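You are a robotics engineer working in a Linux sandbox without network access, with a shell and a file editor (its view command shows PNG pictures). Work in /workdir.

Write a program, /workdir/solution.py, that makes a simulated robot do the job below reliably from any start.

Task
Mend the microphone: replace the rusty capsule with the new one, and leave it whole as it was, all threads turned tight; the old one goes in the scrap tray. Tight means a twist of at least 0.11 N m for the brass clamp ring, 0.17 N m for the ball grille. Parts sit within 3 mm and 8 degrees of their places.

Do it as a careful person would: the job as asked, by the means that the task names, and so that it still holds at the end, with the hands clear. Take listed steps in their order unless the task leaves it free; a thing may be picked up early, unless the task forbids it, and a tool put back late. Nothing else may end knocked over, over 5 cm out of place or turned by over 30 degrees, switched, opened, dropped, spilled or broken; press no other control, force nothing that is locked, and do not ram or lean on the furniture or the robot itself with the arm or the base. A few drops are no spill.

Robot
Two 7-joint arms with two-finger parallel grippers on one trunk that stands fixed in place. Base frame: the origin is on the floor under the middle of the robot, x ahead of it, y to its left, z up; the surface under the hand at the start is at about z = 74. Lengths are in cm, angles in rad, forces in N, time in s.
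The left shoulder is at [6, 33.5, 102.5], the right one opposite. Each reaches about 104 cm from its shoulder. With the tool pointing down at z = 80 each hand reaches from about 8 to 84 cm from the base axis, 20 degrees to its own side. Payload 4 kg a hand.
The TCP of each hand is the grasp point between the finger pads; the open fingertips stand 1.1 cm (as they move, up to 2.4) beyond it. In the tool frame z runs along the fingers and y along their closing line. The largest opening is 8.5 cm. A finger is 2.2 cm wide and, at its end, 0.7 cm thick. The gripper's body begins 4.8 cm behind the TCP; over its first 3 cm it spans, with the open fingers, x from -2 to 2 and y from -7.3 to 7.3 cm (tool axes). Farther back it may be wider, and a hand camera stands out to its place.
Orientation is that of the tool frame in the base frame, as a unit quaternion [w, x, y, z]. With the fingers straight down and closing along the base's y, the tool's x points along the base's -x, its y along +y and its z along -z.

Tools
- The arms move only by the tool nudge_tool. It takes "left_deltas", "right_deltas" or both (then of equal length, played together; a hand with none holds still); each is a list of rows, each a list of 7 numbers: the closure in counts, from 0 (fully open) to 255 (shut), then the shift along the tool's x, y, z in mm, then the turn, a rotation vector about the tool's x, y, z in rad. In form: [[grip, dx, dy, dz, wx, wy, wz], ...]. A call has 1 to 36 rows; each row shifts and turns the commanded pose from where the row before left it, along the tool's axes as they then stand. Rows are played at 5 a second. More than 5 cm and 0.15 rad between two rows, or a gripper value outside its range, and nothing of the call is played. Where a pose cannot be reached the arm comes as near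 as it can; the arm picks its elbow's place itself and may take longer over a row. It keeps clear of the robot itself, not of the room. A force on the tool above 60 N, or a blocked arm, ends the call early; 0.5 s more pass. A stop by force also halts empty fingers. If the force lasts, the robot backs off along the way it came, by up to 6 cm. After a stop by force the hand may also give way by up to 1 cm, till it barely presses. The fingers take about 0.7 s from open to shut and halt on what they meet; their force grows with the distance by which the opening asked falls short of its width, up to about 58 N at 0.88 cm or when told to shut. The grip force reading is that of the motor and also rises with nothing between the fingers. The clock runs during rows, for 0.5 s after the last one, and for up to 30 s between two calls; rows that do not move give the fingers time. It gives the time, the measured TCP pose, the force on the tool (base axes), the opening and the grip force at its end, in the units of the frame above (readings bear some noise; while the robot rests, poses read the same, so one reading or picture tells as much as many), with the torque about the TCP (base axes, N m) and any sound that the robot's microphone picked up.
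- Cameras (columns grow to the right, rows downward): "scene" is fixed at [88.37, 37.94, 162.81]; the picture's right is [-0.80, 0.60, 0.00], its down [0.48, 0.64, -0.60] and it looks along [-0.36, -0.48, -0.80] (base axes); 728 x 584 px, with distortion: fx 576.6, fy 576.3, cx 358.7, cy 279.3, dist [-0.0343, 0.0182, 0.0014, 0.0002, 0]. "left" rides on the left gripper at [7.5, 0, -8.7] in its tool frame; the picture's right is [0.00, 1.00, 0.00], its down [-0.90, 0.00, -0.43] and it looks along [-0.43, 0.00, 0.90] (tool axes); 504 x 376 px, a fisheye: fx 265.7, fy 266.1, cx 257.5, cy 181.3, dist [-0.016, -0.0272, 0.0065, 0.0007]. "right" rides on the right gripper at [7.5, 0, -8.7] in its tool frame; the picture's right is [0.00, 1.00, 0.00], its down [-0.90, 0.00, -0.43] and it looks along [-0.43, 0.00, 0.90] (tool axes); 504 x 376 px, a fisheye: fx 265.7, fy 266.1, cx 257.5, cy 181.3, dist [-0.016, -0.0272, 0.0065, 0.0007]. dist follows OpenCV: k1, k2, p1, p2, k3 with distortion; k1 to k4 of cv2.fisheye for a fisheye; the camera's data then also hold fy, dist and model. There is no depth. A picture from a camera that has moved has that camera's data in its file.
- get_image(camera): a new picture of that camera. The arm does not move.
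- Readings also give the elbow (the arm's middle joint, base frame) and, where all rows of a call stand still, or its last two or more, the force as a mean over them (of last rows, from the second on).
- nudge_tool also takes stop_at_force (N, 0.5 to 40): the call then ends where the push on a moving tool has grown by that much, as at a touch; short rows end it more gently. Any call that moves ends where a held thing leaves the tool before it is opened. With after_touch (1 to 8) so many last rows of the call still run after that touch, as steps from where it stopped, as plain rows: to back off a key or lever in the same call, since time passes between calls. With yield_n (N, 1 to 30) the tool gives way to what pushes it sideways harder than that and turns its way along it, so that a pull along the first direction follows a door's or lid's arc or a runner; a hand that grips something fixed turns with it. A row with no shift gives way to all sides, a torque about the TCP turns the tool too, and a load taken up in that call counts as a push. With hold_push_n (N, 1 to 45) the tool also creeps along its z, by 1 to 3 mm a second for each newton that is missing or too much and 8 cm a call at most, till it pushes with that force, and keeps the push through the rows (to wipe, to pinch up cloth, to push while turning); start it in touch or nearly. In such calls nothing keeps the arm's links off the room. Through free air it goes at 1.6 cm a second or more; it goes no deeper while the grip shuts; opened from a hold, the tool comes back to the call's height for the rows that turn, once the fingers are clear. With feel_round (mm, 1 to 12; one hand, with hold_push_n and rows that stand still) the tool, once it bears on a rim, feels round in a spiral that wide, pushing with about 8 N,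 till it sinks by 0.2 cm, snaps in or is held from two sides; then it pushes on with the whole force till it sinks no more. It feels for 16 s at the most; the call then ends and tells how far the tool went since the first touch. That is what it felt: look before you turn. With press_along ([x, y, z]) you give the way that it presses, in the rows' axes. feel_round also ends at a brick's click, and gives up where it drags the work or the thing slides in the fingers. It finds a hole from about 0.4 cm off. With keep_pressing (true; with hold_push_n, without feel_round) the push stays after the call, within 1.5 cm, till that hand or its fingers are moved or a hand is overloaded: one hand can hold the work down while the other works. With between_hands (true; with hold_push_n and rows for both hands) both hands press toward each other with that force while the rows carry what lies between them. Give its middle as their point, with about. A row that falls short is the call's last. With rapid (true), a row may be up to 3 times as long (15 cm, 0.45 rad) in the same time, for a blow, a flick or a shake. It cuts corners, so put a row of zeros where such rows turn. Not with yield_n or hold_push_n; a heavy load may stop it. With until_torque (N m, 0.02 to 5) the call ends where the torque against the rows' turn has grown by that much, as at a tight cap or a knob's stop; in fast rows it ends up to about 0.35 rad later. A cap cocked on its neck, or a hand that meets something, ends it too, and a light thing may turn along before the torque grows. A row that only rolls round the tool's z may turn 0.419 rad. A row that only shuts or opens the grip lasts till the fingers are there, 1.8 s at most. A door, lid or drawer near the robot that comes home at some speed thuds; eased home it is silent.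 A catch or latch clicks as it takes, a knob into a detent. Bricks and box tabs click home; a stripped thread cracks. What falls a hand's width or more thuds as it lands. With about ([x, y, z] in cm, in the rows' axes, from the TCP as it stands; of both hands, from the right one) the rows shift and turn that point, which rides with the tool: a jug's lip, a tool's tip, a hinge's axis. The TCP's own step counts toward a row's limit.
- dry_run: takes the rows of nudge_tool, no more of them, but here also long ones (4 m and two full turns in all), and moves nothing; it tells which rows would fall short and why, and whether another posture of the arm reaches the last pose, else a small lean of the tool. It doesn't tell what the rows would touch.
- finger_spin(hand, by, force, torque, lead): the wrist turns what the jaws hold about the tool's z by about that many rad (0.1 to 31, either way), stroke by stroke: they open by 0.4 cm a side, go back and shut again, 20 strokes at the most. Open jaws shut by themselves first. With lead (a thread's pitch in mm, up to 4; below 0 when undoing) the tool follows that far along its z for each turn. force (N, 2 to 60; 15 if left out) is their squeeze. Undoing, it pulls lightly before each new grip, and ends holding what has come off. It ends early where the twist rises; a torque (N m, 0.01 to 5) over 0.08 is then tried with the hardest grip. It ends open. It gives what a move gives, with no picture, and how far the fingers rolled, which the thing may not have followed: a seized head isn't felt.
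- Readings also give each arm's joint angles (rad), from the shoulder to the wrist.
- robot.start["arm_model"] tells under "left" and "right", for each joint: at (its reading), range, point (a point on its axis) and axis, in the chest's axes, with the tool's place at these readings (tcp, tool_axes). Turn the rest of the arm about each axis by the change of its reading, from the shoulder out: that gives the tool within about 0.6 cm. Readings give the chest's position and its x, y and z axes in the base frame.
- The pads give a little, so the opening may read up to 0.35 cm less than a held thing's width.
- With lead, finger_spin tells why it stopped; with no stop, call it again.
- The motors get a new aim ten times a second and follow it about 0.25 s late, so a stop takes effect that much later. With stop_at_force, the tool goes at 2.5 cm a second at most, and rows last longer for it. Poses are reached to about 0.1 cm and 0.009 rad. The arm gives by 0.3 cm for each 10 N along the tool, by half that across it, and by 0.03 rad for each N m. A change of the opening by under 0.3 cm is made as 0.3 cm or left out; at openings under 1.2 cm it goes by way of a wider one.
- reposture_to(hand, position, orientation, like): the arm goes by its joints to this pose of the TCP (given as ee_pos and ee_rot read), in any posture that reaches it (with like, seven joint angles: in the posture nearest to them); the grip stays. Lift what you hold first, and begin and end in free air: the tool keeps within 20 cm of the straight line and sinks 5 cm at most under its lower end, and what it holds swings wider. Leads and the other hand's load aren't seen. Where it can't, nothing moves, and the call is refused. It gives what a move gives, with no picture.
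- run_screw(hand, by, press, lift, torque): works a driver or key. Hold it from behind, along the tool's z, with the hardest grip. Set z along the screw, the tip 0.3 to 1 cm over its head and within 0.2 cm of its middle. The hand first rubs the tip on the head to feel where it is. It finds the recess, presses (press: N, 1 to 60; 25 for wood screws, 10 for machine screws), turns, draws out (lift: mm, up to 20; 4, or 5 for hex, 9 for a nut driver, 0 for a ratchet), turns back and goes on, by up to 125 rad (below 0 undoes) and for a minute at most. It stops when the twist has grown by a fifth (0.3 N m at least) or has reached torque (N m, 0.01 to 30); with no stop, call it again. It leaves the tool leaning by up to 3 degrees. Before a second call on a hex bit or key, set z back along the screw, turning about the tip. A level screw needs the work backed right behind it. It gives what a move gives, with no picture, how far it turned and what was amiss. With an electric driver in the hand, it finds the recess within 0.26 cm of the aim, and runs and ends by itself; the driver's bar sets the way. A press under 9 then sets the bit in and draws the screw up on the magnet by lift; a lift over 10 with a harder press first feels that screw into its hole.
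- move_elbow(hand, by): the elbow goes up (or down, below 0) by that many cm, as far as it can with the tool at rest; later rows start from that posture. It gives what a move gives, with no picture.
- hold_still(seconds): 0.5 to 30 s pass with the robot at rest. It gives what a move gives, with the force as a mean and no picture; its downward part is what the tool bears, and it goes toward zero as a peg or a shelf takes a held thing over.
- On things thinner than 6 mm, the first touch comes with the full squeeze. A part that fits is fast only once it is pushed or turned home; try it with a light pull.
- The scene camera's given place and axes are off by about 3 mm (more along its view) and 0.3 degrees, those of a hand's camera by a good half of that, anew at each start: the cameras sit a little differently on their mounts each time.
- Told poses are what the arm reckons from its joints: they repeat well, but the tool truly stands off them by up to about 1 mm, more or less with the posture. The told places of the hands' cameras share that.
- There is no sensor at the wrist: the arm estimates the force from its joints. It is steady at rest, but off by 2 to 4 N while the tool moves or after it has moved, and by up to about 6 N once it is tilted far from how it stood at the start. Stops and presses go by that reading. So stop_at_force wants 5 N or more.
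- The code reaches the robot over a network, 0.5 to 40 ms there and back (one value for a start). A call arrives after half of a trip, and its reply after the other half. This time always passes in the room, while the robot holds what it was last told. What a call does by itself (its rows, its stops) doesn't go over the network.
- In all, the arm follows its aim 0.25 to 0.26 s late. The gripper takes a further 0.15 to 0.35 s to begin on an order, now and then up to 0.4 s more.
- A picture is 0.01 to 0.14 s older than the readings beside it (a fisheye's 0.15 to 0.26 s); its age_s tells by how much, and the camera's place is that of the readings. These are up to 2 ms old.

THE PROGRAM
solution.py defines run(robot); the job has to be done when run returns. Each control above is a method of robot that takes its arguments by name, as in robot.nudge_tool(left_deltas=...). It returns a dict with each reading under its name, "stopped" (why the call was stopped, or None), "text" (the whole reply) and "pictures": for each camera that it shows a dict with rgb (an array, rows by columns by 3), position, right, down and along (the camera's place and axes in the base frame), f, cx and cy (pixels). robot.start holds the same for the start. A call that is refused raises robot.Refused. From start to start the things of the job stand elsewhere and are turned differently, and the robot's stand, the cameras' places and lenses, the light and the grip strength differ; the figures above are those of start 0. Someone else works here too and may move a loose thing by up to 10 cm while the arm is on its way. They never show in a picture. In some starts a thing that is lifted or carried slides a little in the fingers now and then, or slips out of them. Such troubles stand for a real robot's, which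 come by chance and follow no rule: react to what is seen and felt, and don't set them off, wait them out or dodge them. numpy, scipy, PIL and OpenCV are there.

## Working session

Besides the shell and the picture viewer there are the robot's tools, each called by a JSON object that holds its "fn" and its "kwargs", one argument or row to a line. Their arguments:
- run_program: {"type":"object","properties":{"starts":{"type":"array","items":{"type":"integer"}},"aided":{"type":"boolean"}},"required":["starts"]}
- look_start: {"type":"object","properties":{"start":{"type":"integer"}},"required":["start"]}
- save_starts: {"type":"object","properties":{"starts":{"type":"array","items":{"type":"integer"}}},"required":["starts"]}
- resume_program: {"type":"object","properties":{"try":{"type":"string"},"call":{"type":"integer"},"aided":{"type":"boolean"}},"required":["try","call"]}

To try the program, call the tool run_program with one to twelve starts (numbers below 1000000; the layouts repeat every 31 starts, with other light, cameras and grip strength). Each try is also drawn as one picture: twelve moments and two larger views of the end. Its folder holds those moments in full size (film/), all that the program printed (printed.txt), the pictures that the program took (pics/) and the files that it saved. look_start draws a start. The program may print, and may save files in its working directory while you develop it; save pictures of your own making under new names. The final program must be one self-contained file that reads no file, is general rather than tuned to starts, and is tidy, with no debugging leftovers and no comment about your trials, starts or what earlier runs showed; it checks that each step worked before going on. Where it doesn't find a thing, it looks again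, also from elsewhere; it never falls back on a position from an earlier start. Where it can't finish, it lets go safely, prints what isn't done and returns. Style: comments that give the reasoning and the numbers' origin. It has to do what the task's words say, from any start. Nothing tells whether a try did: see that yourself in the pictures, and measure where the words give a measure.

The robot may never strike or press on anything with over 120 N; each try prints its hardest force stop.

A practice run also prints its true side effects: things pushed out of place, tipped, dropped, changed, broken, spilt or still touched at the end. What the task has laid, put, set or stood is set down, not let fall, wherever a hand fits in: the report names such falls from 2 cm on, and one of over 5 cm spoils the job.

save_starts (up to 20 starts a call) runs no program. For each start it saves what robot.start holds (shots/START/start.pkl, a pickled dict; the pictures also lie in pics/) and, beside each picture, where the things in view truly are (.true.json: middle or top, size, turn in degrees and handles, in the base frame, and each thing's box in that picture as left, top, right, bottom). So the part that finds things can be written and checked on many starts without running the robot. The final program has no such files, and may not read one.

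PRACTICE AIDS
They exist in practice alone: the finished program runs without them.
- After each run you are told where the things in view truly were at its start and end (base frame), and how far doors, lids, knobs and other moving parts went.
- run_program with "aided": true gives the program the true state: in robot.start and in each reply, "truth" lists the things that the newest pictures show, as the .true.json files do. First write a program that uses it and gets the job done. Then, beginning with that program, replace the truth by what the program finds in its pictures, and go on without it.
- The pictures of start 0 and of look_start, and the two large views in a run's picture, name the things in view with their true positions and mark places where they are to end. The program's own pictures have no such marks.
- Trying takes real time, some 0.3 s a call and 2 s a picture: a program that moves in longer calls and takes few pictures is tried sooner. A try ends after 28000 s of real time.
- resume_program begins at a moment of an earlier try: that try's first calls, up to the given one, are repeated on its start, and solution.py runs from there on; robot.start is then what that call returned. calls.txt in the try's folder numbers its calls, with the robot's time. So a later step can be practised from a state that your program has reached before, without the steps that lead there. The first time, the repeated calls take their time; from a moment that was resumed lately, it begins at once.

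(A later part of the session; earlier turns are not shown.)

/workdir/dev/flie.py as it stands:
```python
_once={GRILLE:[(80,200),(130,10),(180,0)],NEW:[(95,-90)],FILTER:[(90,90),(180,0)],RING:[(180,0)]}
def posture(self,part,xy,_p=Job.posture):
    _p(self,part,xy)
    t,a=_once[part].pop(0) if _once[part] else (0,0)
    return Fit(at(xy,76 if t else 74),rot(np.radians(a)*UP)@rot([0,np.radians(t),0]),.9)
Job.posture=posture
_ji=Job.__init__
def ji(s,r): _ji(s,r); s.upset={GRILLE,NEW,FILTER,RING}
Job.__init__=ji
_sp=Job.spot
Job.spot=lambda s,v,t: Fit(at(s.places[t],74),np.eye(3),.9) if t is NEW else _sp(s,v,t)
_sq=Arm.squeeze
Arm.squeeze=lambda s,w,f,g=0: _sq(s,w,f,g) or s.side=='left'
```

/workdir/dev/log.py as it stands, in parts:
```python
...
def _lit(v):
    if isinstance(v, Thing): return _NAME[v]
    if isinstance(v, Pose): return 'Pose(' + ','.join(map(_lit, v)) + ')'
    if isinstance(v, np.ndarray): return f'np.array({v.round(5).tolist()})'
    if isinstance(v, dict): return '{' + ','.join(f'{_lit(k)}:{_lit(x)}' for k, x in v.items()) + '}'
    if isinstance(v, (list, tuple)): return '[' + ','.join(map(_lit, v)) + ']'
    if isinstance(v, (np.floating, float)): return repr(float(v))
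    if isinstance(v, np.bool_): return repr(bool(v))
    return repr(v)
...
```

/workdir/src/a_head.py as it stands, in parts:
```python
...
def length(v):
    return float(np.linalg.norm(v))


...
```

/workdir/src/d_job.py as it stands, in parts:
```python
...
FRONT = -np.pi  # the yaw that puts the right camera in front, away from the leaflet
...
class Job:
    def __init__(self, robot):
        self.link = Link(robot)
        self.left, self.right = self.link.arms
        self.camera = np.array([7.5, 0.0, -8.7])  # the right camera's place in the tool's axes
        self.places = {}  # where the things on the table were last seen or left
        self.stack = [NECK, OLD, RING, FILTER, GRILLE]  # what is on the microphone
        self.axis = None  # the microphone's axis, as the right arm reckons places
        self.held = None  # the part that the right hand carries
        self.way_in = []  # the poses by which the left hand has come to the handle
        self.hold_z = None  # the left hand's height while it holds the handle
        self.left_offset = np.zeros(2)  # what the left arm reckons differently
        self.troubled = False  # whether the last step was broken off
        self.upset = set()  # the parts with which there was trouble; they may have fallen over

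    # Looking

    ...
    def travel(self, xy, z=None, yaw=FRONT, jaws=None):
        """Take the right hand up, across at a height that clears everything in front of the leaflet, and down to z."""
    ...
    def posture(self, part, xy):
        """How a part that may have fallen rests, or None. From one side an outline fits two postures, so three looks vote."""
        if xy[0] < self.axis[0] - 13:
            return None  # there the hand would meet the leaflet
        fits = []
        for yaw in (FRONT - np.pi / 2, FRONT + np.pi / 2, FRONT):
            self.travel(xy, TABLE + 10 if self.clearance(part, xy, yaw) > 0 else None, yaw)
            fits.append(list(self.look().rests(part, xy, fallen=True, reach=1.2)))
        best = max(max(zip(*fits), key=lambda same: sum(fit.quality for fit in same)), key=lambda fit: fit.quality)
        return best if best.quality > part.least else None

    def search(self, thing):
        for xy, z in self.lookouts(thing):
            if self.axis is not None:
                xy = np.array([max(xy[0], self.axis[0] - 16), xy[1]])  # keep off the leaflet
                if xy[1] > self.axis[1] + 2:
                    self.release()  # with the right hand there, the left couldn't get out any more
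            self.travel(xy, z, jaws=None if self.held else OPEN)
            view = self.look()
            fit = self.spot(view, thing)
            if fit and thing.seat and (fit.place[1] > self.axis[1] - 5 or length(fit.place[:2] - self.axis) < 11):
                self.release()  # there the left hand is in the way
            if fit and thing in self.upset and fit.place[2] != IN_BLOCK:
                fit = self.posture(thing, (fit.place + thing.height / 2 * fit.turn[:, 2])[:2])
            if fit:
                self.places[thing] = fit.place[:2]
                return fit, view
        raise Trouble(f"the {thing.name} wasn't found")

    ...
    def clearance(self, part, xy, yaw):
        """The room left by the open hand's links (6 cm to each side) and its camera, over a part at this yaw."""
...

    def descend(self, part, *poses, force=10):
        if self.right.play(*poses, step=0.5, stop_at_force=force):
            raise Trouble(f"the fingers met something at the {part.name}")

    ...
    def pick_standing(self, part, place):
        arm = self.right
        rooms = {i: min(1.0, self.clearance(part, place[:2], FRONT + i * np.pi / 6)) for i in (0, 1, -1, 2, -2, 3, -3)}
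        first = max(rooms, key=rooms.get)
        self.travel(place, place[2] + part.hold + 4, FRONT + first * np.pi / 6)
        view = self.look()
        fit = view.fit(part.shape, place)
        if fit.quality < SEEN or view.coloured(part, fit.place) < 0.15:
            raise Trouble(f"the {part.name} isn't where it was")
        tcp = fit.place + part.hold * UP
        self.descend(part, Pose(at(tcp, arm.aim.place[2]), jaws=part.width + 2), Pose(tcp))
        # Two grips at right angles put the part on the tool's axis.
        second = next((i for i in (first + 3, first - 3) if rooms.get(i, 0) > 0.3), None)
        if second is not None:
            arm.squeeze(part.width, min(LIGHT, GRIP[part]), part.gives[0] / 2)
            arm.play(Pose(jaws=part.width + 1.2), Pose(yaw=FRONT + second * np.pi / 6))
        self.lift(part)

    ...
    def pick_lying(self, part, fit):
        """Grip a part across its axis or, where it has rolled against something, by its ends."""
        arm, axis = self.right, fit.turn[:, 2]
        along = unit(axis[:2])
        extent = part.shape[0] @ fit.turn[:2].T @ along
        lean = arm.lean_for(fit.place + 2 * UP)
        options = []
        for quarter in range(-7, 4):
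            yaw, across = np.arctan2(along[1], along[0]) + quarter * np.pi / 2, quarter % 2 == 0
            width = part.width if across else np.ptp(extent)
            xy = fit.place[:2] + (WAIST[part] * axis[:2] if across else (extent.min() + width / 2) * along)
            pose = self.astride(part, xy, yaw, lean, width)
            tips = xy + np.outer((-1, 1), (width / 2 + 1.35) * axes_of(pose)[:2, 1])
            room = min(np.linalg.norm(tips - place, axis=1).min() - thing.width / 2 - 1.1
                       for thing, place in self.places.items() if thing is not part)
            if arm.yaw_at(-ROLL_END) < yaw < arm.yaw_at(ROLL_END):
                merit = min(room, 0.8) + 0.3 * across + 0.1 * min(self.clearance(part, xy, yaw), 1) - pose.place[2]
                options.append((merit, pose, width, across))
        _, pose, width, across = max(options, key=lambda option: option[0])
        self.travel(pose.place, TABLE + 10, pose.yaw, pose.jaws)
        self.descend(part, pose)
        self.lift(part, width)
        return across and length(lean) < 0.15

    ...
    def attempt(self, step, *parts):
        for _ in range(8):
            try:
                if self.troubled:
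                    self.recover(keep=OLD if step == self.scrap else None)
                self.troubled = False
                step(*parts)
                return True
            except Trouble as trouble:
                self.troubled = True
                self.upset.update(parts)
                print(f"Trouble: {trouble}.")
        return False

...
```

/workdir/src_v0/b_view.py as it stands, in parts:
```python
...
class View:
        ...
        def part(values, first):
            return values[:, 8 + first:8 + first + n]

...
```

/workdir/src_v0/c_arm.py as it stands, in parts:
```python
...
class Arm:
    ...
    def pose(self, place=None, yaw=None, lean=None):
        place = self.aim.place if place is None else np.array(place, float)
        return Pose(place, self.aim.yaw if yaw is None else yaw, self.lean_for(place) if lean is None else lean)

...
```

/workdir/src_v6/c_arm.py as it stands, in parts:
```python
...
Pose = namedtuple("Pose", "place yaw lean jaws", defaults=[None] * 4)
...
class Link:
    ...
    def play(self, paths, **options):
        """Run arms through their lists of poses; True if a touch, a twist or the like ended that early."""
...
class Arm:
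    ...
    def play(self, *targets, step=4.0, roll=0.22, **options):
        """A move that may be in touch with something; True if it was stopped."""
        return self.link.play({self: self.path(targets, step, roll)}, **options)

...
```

```bash
cd /workdir && awk '/pop filter was let go/{f=1} f' runs/045_start275/log.txt | cut -c1-250 | sed -n '8,32p'; awk '/capsule was let go/{f=1} f' runs/045_start282/log.txt | cut -c1-250 | sed -n '14,36p'
```

```text
#290 t=555.3 (3) recover:filter/travel R p=[66.59,-33.47,95.48] j7=1.33 f=[0.2,0.0,1.9] tz=-0.05 w=5.63 ff=0.0 Lz=83.34 Lfz=-1.9 Ltz=-0.4
#291 t=557.4 (9) mount:filter/fetch:filter/search/travel R p=[66.55,-33.46,95.47] j7=-0.10 f=[0.7,0.6,0.5] tz=0.01 w=8.51 ff=0.1 Lz=83.34 Lfz=-2.1 Ltz=-0.39
#292 PIC right mount:filter/fetch:filter/search 
     find pop filter [ 62.19 -28.52  74.  ] q=0.72 
#293 t=562.4 (20) mount:filter/fetch:filter/search/posture:filter/travel R p=[62.17,-28.52,84.01] j7=-1.59 f=[0.5,0.4,0.8] tz=-0.03 w=8.51 ff=0.0 Lz=83.34 Lfz=-2.3 Ltz=-0.37
#294 PIC right mount:filter/fetch:filter/search/posture:filter 
#295 t=567.7 (19) mount:filter/fetch:filter/search/posture:filter/travel R p=[62.17,-28.54,84.02] j7=1.12 f=[-0.7,0.9,1.2] tz=-0.06 w=8.51 ff=0.2 Lz=83.34 Lfz=-2.6 Ltz=-0.38
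#296 PIC right mount:filter/fetch:filter/search/posture:filter 
#297 t=571.1 (14) mount:filter/fetch:filter/search/posture:filter/travel R p=[62.12,-28.59,95.5] j7=-0.21 f=[0.0,0.1,0.8] tz=0.0 w=8.51 ff=0.1 Lz=83.34 Lfz=-2.7 Ltz=-0.48
#298 PIC right mount:filter/fetch:filter/search/posture:filter 
     POSTURE pop filter at [ 62.2 -28.5] [ 62.43 -28.78  74.  ] q=0.83 
     find ball grille [ 65.94 -22.18  74.  ] q=0.61 
#299 t=573.7 (13) mount:filter/fetch:filter/pick_standing:filter/travel R p=[62.46,-28.72,81.1] j7=0.20 f=[0.9,-0.2,1.4] tz=-0.03 w=8.51 ff=0.0 Lz=83.34 Lfz=-2.5 Ltz=-0.5
#300 PIC right mount:filter/fetch:filter/pick_standing:filter 
     fit pick_standing [ 62.43 -28.78  74.  ] -> [ 62.23 -28.69  74.  ] q=0.72
#301 t=576.6 (11) mount:filter/fetch:filter/pick_standing:filter/descend:filter R p=[62.24,-28.76,77.79] j7=0.19 f=[-0.6,-0.1,3.3] tz=0.01 w=5.25 ff=0.4 Lz=83.34 Lfz=-2.5 Ltz=-0.53 STOP stopped in row 9 (right hand): the force on the tool changed by 
PRINT Trouble: the fingers met something at the pop filter.
#302 PIC scene  
#303 PIC right  
#304 PIC left  
#305 t=579.6 (11) recover R p=[62.25,-28.75,77.79] j7=0.19 f=[-0.3,0.1,2.7] tz=0.0 w=5.25 ff=0.2 Lz=83.34 Lfz=-2.5 Ltz=-0.53
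#306 t=580.9 (7) recover R p=[62.25,-28.75,77.79] j7=0.19 f=[-0.1,0.3,1.8] tz=-0.02 w=7.23 ff=0.1 Lz=83.34 Lfz=-2.5 Ltz=-0.51
#307 t=581.6 (4) recover/press_handle L p=[59.05,-9.07,83.34] j7=2.67 f=[3.1,3.1,-2.5] tz=-0.5 w=3.17 ff=44.6
#308 t=583.5 (8) recover/travel R p=[62.2,-28.69,95.51] j7=0.27 f=[-1.5,-0.1,0.8] tz=-0.03 w=7.23 ff=0.1 Lz=83.34 Lfz=-2.7 Ltz=-0.5
#309 t=584.8 (6) mount:filter/fetch:filter/search/travel R p=[62.34,-28.71,95.39] j7=-0.19 f=[-0.5,1.1,0.2] tz=-0.01 w=8.51 ff=0.1 Lz=83.34 Lfz=-2.6 Ltz=-0.5
#121 PIC right mount:capsule/fetch:capsule/search 
     find wooden block [ 62.26 -28.23  74.  ] q=0.92 
     find new capsule [ 60.78 -18.07  75.28] q=0.33 tilt 95 az 111
#122 t=262.4 (3) mount:capsule/fetch:capsule/search/release/press_handle L p=[59.04,-9.04,83.32] j7=2.68 f=[1.3,0.1,0.1] tz=-0.26 w=3.16 ff=47.1
#123 t=264.1 (6) mount:capsule/fetch:capsule/search/release L p=[59.04,-9.02,83.31] j7=2.67 f=[0.6,-0.9,-0.3] tz=-0.24 w=8.53 ff=0.0 TRUTH N[60.2,-16.6,75.5]y130t54
#124 t=269.6 (11) mount:capsule/fetch:capsule/search/release L p=[45.07,41.93,114.95] j7=1.76 f=[2.7,-0.4,0.1] tz=-0.08 w=8.53 ff=0.1
#125 t=273.3 (8) mount:capsule/fetch:capsule/search/posture:capsule/travel R p=[60.1,-16.42,83.93] j7=-1.65 f=[-1.1,0.3,-2.0] tz=0.15 w=8.53 ff=0.1 Lz=114.96 Lfz=-0.5 Ltz=-0.14
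#126 PIC right mount:capsule/fetch:capsule/search/posture:capsule 
#127 t=278.1 (13) mount:capsule/fetch:capsule/search/posture:capsule/travel R p=[60.12,-16.43,95.48] j7=1.11 f=[-1.4,0.2,-0.9] tz=0.16 w=8.53 ff=0.1 Lz=114.94 Lfz=-0.5 Ltz=-0.05
#128 PIC right mount:capsule/fetch:capsule/search/posture:capsule 
#129 t=280.7 (4) mount:capsule/fetch:capsule/search/posture:capsule/travel R p=[60.07,-16.37,95.48] j7=-0.29 f=[-2.2,-0.9,-1.5] tz=0.1 w=8.53 ff=0.1 Lz=114.95 Lfz=-0.1 Ltz=-0.08
#130 PIC right mount:capsule/fetch:capsule/search/posture:capsule 
     POSTURE new capsule at [ 60.1 -16.4] [ 60.43 -18.13  75.28] q=0.40 tilt 95 az 99
     find ball grille [ 52.84 -22.94  74.  ] q=0.62 
     find pop filter [ 53.03 -34.08  74.  ] q=1.00 
     find clamp ring [ 66.8 -37.8  74. ] q=0.85 
#131 t=284.3 (6) mount:capsule/fetch:capsule/pick_lying:capsule/travel R p=[60.07,-15.7,84.01] j7=-1.53 f=[-0.6,-0.4,-1.0] tz=0.15 w=4.01 ff=0.1 Lz=114.95 Lfz=0.5 Ltz=-0.09
#132 t=287.5 (8) mount:capsule/fetch:capsule/pick_lying:capsule/descend:capsule R p=[60.14,-15.69,79.02] j7=-1.50 f=[-0.1,-0.3,-1.3] tz=0.11 w=4.01 ff=0.0 Lz=114.95 Lfz=-1.5 Ltz=-0.09 STOP stopped in row 13 (right hand): the force on the tool changed
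PRINT Trouble: the fingers met something at the new capsule.
#133 PIC scene  
#134 PIC right  
#135 PIC left  
#136 t=290.5 (7) recover R p=[60.02,-15.69,79.05] j7=-1.50 f=[0.1,-0.1,0.1] tz=0.05 w=4.01 ff=0.1 Lz=114.95 Lfz=-1.5 Ltz=-0.09
```

```bash
cd /workdir && python3 - <<'EOF'
p='src/d_job.py'; s=open(p).read()
def rep(a,b):
    global s
    assert s.count(a)==1,(a,s.count(a)); s=s.replace(a,b)
rep('''        self.upset = set()  # the parts with which there was trouble; they may have fallen over
''','''        self.upset = set()  # the parts with which there was trouble; they may have fallen over
        self.bumps = []  # the poses in which the fingers have come down on something
''')
rep('''        if xy[0] < self.axis[0] - 13:
            return None  # there the hand would meet the leaflet''','''        if xy[0] < self.axis[0] - 17:
            return None  # the leaflet's foot is 8 to 17 cm behind the microphone, and the hand doesn't go past it''')
rep("max(xy[0], self.axis[0] - 16)","max(xy[0], self.axis[0] - 10)")
rep('''    def descend(self, part, *poses, force=10):
        if self.right.play(*poses, step=0.5, stop_at_force=force):
''','''    def bumped(self, xy, yaw):
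        """How often the fingers have met something there, at about this yaw."""
        return sum(length(pose.place[:2] - xy) < 3 and abs(np.sin(pose.yaw - yaw)) < 0.6 for pose in self.bumps)

    def descend(self, part, *poses, force=10):
        if self.right.play(*poses, step=0.5, stop_at_force=force):
            self.bumps.append(self.right.aim)
''')
rep('''        rooms = {i: min(1.0, self.clearance(part, place[:2], FRONT + i * np.pi / 6)) for i in (0, 1, -1, 2, -2, 3, -3)}
        first = max(rooms, key=rooms.get)
        self.travel(place, place[2] + part.hold + 4, FRONT + first * np.pi / 6)
''','''        yaws = {i: FRONT + i * np.pi / 6 for i in (0, 1, -1, 2, -2, 3, -3)}
        rooms = {i: min(1.0, self.clearance(part, place[:2], yaw)) - 2 * self.bumped(place[:2], yaw) for i, yaw in yaws.items()}
        first = max(rooms, key=rooms.get)
        self.travel(place, place[2] + part.hold + 4, yaws[first])
''')
rep("Pose(yaw=FRONT + second * np.pi / 6))","Pose(yaw=yaws[second]))")
rep('''                merit = min(room, 0.8) + 0.3 * across + 0.1 * min(self.clearance(part, xy, yaw), 1) - pose.place[2]
                options.append((merit, pose, width, across))
''','''                merit = min(room, 0.8) + 0.3 * across + 0.1 * min(self.clearance(part, xy, yaw), 1) - self.bumped(xy, yaw)
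                options.append((merit - pose.place[2], pose, width, across))
''')
open(p,'w').write(s)
p='dev/flie.py'; s=open(p).read()
s=s.replace("RING:[(180,0)]","RING:[(90,40),(180,0)]")
open(p,'w').write(s)
p='dev/log.py'; s=open(p).read()
s=s.replace("    if isinstance(v, dict):","    if isinstance(v, set): return 'set(' + _lit(list(v)) + ')'\n    if isinstance(v, dict):")
open(p,'w').write(s)
EOF
python3 dev/fake.py 0 | tail -3; python3 dev/fake.py 0 dev/flie.py | tail -15; awk '/pop filter was let go/{f=1} f' runs/045_start279/log.txt | cut -c1-290 | grep -B4 -A3 "STOP.*left the tool" | head -50
```

```text
The ball grille is tight: 0.35 N m after 15.8 rad.
The microphone is mended.
ok 162 calls 28 pictures 354 s
Trouble: the new capsule had fallen over.
Trouble: the clamp ring had fallen over.
Trouble: the clamp ring had fallen over.
The clamp ring is tight: 0.35 N m after 12.8 rad.
Trouble: the pop filter had fallen over.
Trouble: the pop filter had fallen over.
Trouble: the ball grille had fallen over.
Trouble: the ball grille had fallen over.
Trouble: the ball grille had fallen over.
The ball grille is tight: 0.35 N m after 15.8 rad.
The microphone is mended.
ok 404 calls 98 pictures 993 s
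#485 t=834.7 (3) mount:filter/fetch:filter/pick_lying:filter/lift:filter R p=[62.46,-18.36,79.68] j7=-0.09 f=[1.3,-0.6,-0.1] tz=-0.07 w=2.79 ff=1.8 Lz=83.29 Lfz=-0.8 Ltz=0.26 TRUTH F[62.1,-18.4,78.6]y98t89 G[66.2,-17.5,76.9]y26t0
#486 t=837.0 (9) mount:filter/fetch:filter/stand_up:filter/park/travel R p=[56.08,-22.03,97.54] j7=-0.19 f=[1.3,-0.4,0.1] tz=-0.06 w=2.79 ff=2.1 Lz=83.29 Lfz=-0.3 Ltz=0.33 TRUTH F[55.7,-22.0,96.5]y90t89
#487 PIC right mount:filter/fetch:filter/stand_up:filter/park F[55.8,-22.0,96.5]y90t89
#488 t=839.8 (8) mount:filter/fetch:filter/stand_up:filter/park R p=[64.97,-36.23,97.55] j7=1.19 f=[0.2,-1.4,0.2] tz=-0.03 w=2.73 ff=0.2 Lz=83.29 Lfz=-0.3 Ltz=0.38 {heard: thud} TRUTH F[64.7,-36.7,76.8]y172t132 N[59.1,-4.0,89.3]y-13t0
#489 t=840.3 (2) mount:filter/fetch:filter/stand_up:filter/park/set_down:filter/touch_down:filter R p=[64.96,-36.26,96.71] j7=1.19 f=[1.5,0.1,0.9] tz=0.11 w=2.73 ff=0.1 Lz=83.29 Lfz=-0.7 Ltz=0.36 STOP stopped in row 1 (right hand): the held thing left the tool; the commanded pose is now th
PRINT Trouble: the right arm stopped in row 1 (right hand): the held thing left the tool; the commanded pose is now the measured one.
#490 PIC scene  F[67.4,-35.8,75.6]y53t90
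#491 PIC right  F[67.5,-35.7,75.6]y53t90 N[59.0,-4.0,89.3]y-13t0
--
#516 t=890.0 (22) mount:filter/fetch:filter/stand_up:filter R p=[65.28,-35.03,82.91] j7=0.88 f=[0.5,-1.1,-0.9] tz=-0.16 w=5.17 ff=0.2 Lz=83.29 Lfz=-1.4 Ltz=0.24 TRUTH F[65.0,-36.2,75.6]y-21t89
#517 t=893.2 (14) mount:filter/fetch:filter/stand_up:filter/descend:filter R p=[65.23,-35.12,76.79] j7=0.84 f=[0.0,-1.1,0.3] tz=0.11 w=5.17 ff=0.1 Lz=83.29 Lfz=-1.6 Ltz=0.23
#518 t=894.5 (7) mount:filter/fetch:filter/stand_up:filter/lift:filter/grip:filter R p=[65.22,-35.09,76.91] j7=0.84 f=[-1.9,-1.1,2.5] tz=0.21 w=2.56 ff=21.7 Lz=83.29 Lfz=-1.9 Ltz=0.21 TRUTH F[64.8,-36.2,75.6]y-20t89
#519 t=896.0 (8) mount:filter/fetch:filter/stand_up:filter/lift:filter/grip:filter R p=[65.23,-35.08,76.86] j7=0.84 f=[0.2,-1.3,1.4] tz=0.03 w=2.83 ff=1.9 Lz=83.29 Lfz=-1.6 Ltz=0.23 TRUTH F[64.8,-36.2,75.7]y-20t89
#520 t=896.8 (4) mount:filter/fetch:filter/stand_up:filter/lift:filter R p=[65.12,-35.11,78.01] j7=0.85 f=[0.7,-0.6,0.7] tz=-0.1 w=2.83 ff=2.0 Lz=83.29 Lfz=-1.5 Ltz=0.24 STOP stopped in row 1 (right hand): the held thing left the tool; the commanded pose is now the measured one TRUTH F[64.
PRINT Trouble: the right arm stopped in row 1 (right hand): the held thing left the tool; the commanded pose is now the measured one.
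#521 PIC scene  N[59.0,-4.0,89.3]y-13t0
#522 PIC right  
--
#578 t=997.1 (7) mount:filter/fetch:filter/pick_standing:filter R p=[65.03,-35.91,77.06] j7=-0.01 f=[0.5,-0.6,2.5] tz=0.26 w=2.88 ff=1.6 Lz=83.29 Lfz=-2.1 Ltz=0.37
#579 t=999.9 (9) mount:filter/fetch:filter/pick_standing:filter R p=[65.04,-35.97,77.09] j7=1.31 f=[1.0,-0.9,0.5] tz=-0.05 w=4.37 ff=0.0 Lz=83.29 Lfz=-1.7 Ltz=0.36
#580 t=1001.0 (4) mount:filter/fetch:filter/pick_standing:filter/lift:filter/grip:filter R p=[65.05,-35.95,77.13] j7=1.31 f=[1.4,-0.8,0.7] tz=-0.11 w=2.56 ff=21.0 Lz=83.29 Lfz=-2.1 Ltz=0.36 TRUTH F[65.1,-35.9,75.4]y-51t0
#581 t=1002.5 (8) mount:filter/fetch:filter/pick_standing:filter/lift:filter/grip:filter R p=[65.06,-35.95,77.05] j7=1.31 f=[0.5,-0.3,0.2] tz=-0.03 w=2.79 ff=2.3 Lz=83.29 Lfz=-2.0 Ltz=0.38
#582 t=1003.2 (3) mount:filter/fetch:filter/pick_standing:filter/lift:filter R p=[65.0,-35.98,78.16] j7=1.32 f=[0.2,-0.9,0.4] tz=-0.1 w=2.79 ff=2.4 Lz=83.29 Lfz=-2.4 Ltz=0.37 STOP stopped in row 1 (right hand): the held thing left the tool; the commanded pose is now the measured one TRUTH 
PRINT Trouble: the right arm stopped in row 1 (right hand): the held thing left the tool; the commanded pose is now the measured one.
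#583 PIC scene  F[65.1,-35.9,76.6]y-51t0
#584 PIC right  
--
#652 t=1133.5 (22) mount:grille/fetch:grille/stand_up:grille R p=[66.57,-19.36,82.85] j7=0.79 f=[1.2,-1.7,0.2] tz=-0.2 w=7.2 ff=0.1 Lz=83.28 Lfz=-0.8 Ltz=0.18
#653 t=1136.5 (14) mount:grille/fetch:grille/stand_up:grille/descend:grille R p=[66.57,-19.38,76.86] j7=0.75 f=[1.6,-0.7,0.4] tz=-0.09 w=7.2 ff=0.1 Lz=83.28 Lfz=-1.1 Ltz=0.19
#654 t=1138.3 (10) mount:grille/fetch:grille/stand_up:grille/lift:grille/grip:grille R p=[66.58,-19.38,76.89] j7=0.75 f=[1.7,-0.5,0.4] tz=-0.09 w=5.25 ff=31.5 Lz=83.28 Lfz=-1.1 Ltz=0.21 TRUTH G[66.3,-20.0,76.8]y-117t163
#655 t=1139.2 (5) mount:grille/fetch:grille/stand_up:grille/lift:grille R p=[66.61,-19.38,79.97] j7=0.77 f=[0.4,-1.9,-1.9] tz=-0.08 w=5.25 ff=31.7 Lz=83.28 Lfz=-1.1 Ltz=0.2 TRUTH G[66.3,-20.0,79.9]y-117t163
#656 t=1141.2 (10) mount:grille/fetch:grille/stand_up:grille/touch_down:grille R p=[66.52,-19.64,83.53] j7=1.01 f=[0.3,-2.8,0.5] tz=0.15 w=4.24 ff=0.1 Lz=83.29 Lfz=-1.4 Ltz=0.18 STOP stopped in row 7 (right hand): the held thing left the tool; the commanded pose is now the measured one TRU
PRINT Trouble: the right arm stopped in row 7 (right hand): the held thing left the tool; the commanded pose is now the measured one.
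#657 PIC scene  
#658 PIC right  F[59.1,-3.9,90.3]y-148t0
```

```bash
cd /workdir && sed -i 's/        for _ in range(8):\n            try/X/' src/d_job.py && python3 - <<'EOF'
p='/workdir/src/d_job.py'; s=open(p).read()
a='''        for _ in range(8):
            try:'''
assert a in s
s=s.replace(a,'''        for _ in range(10):  # a part that has fallen takes up to four goes to be found and stood up
            try:''')
open(p,'w').write(s)
EOF
rm -rf src_v6 && cp -r src src_v6 && ./mk.sh dev/log.py dev/letgo.py
```

```text
(no output)
```

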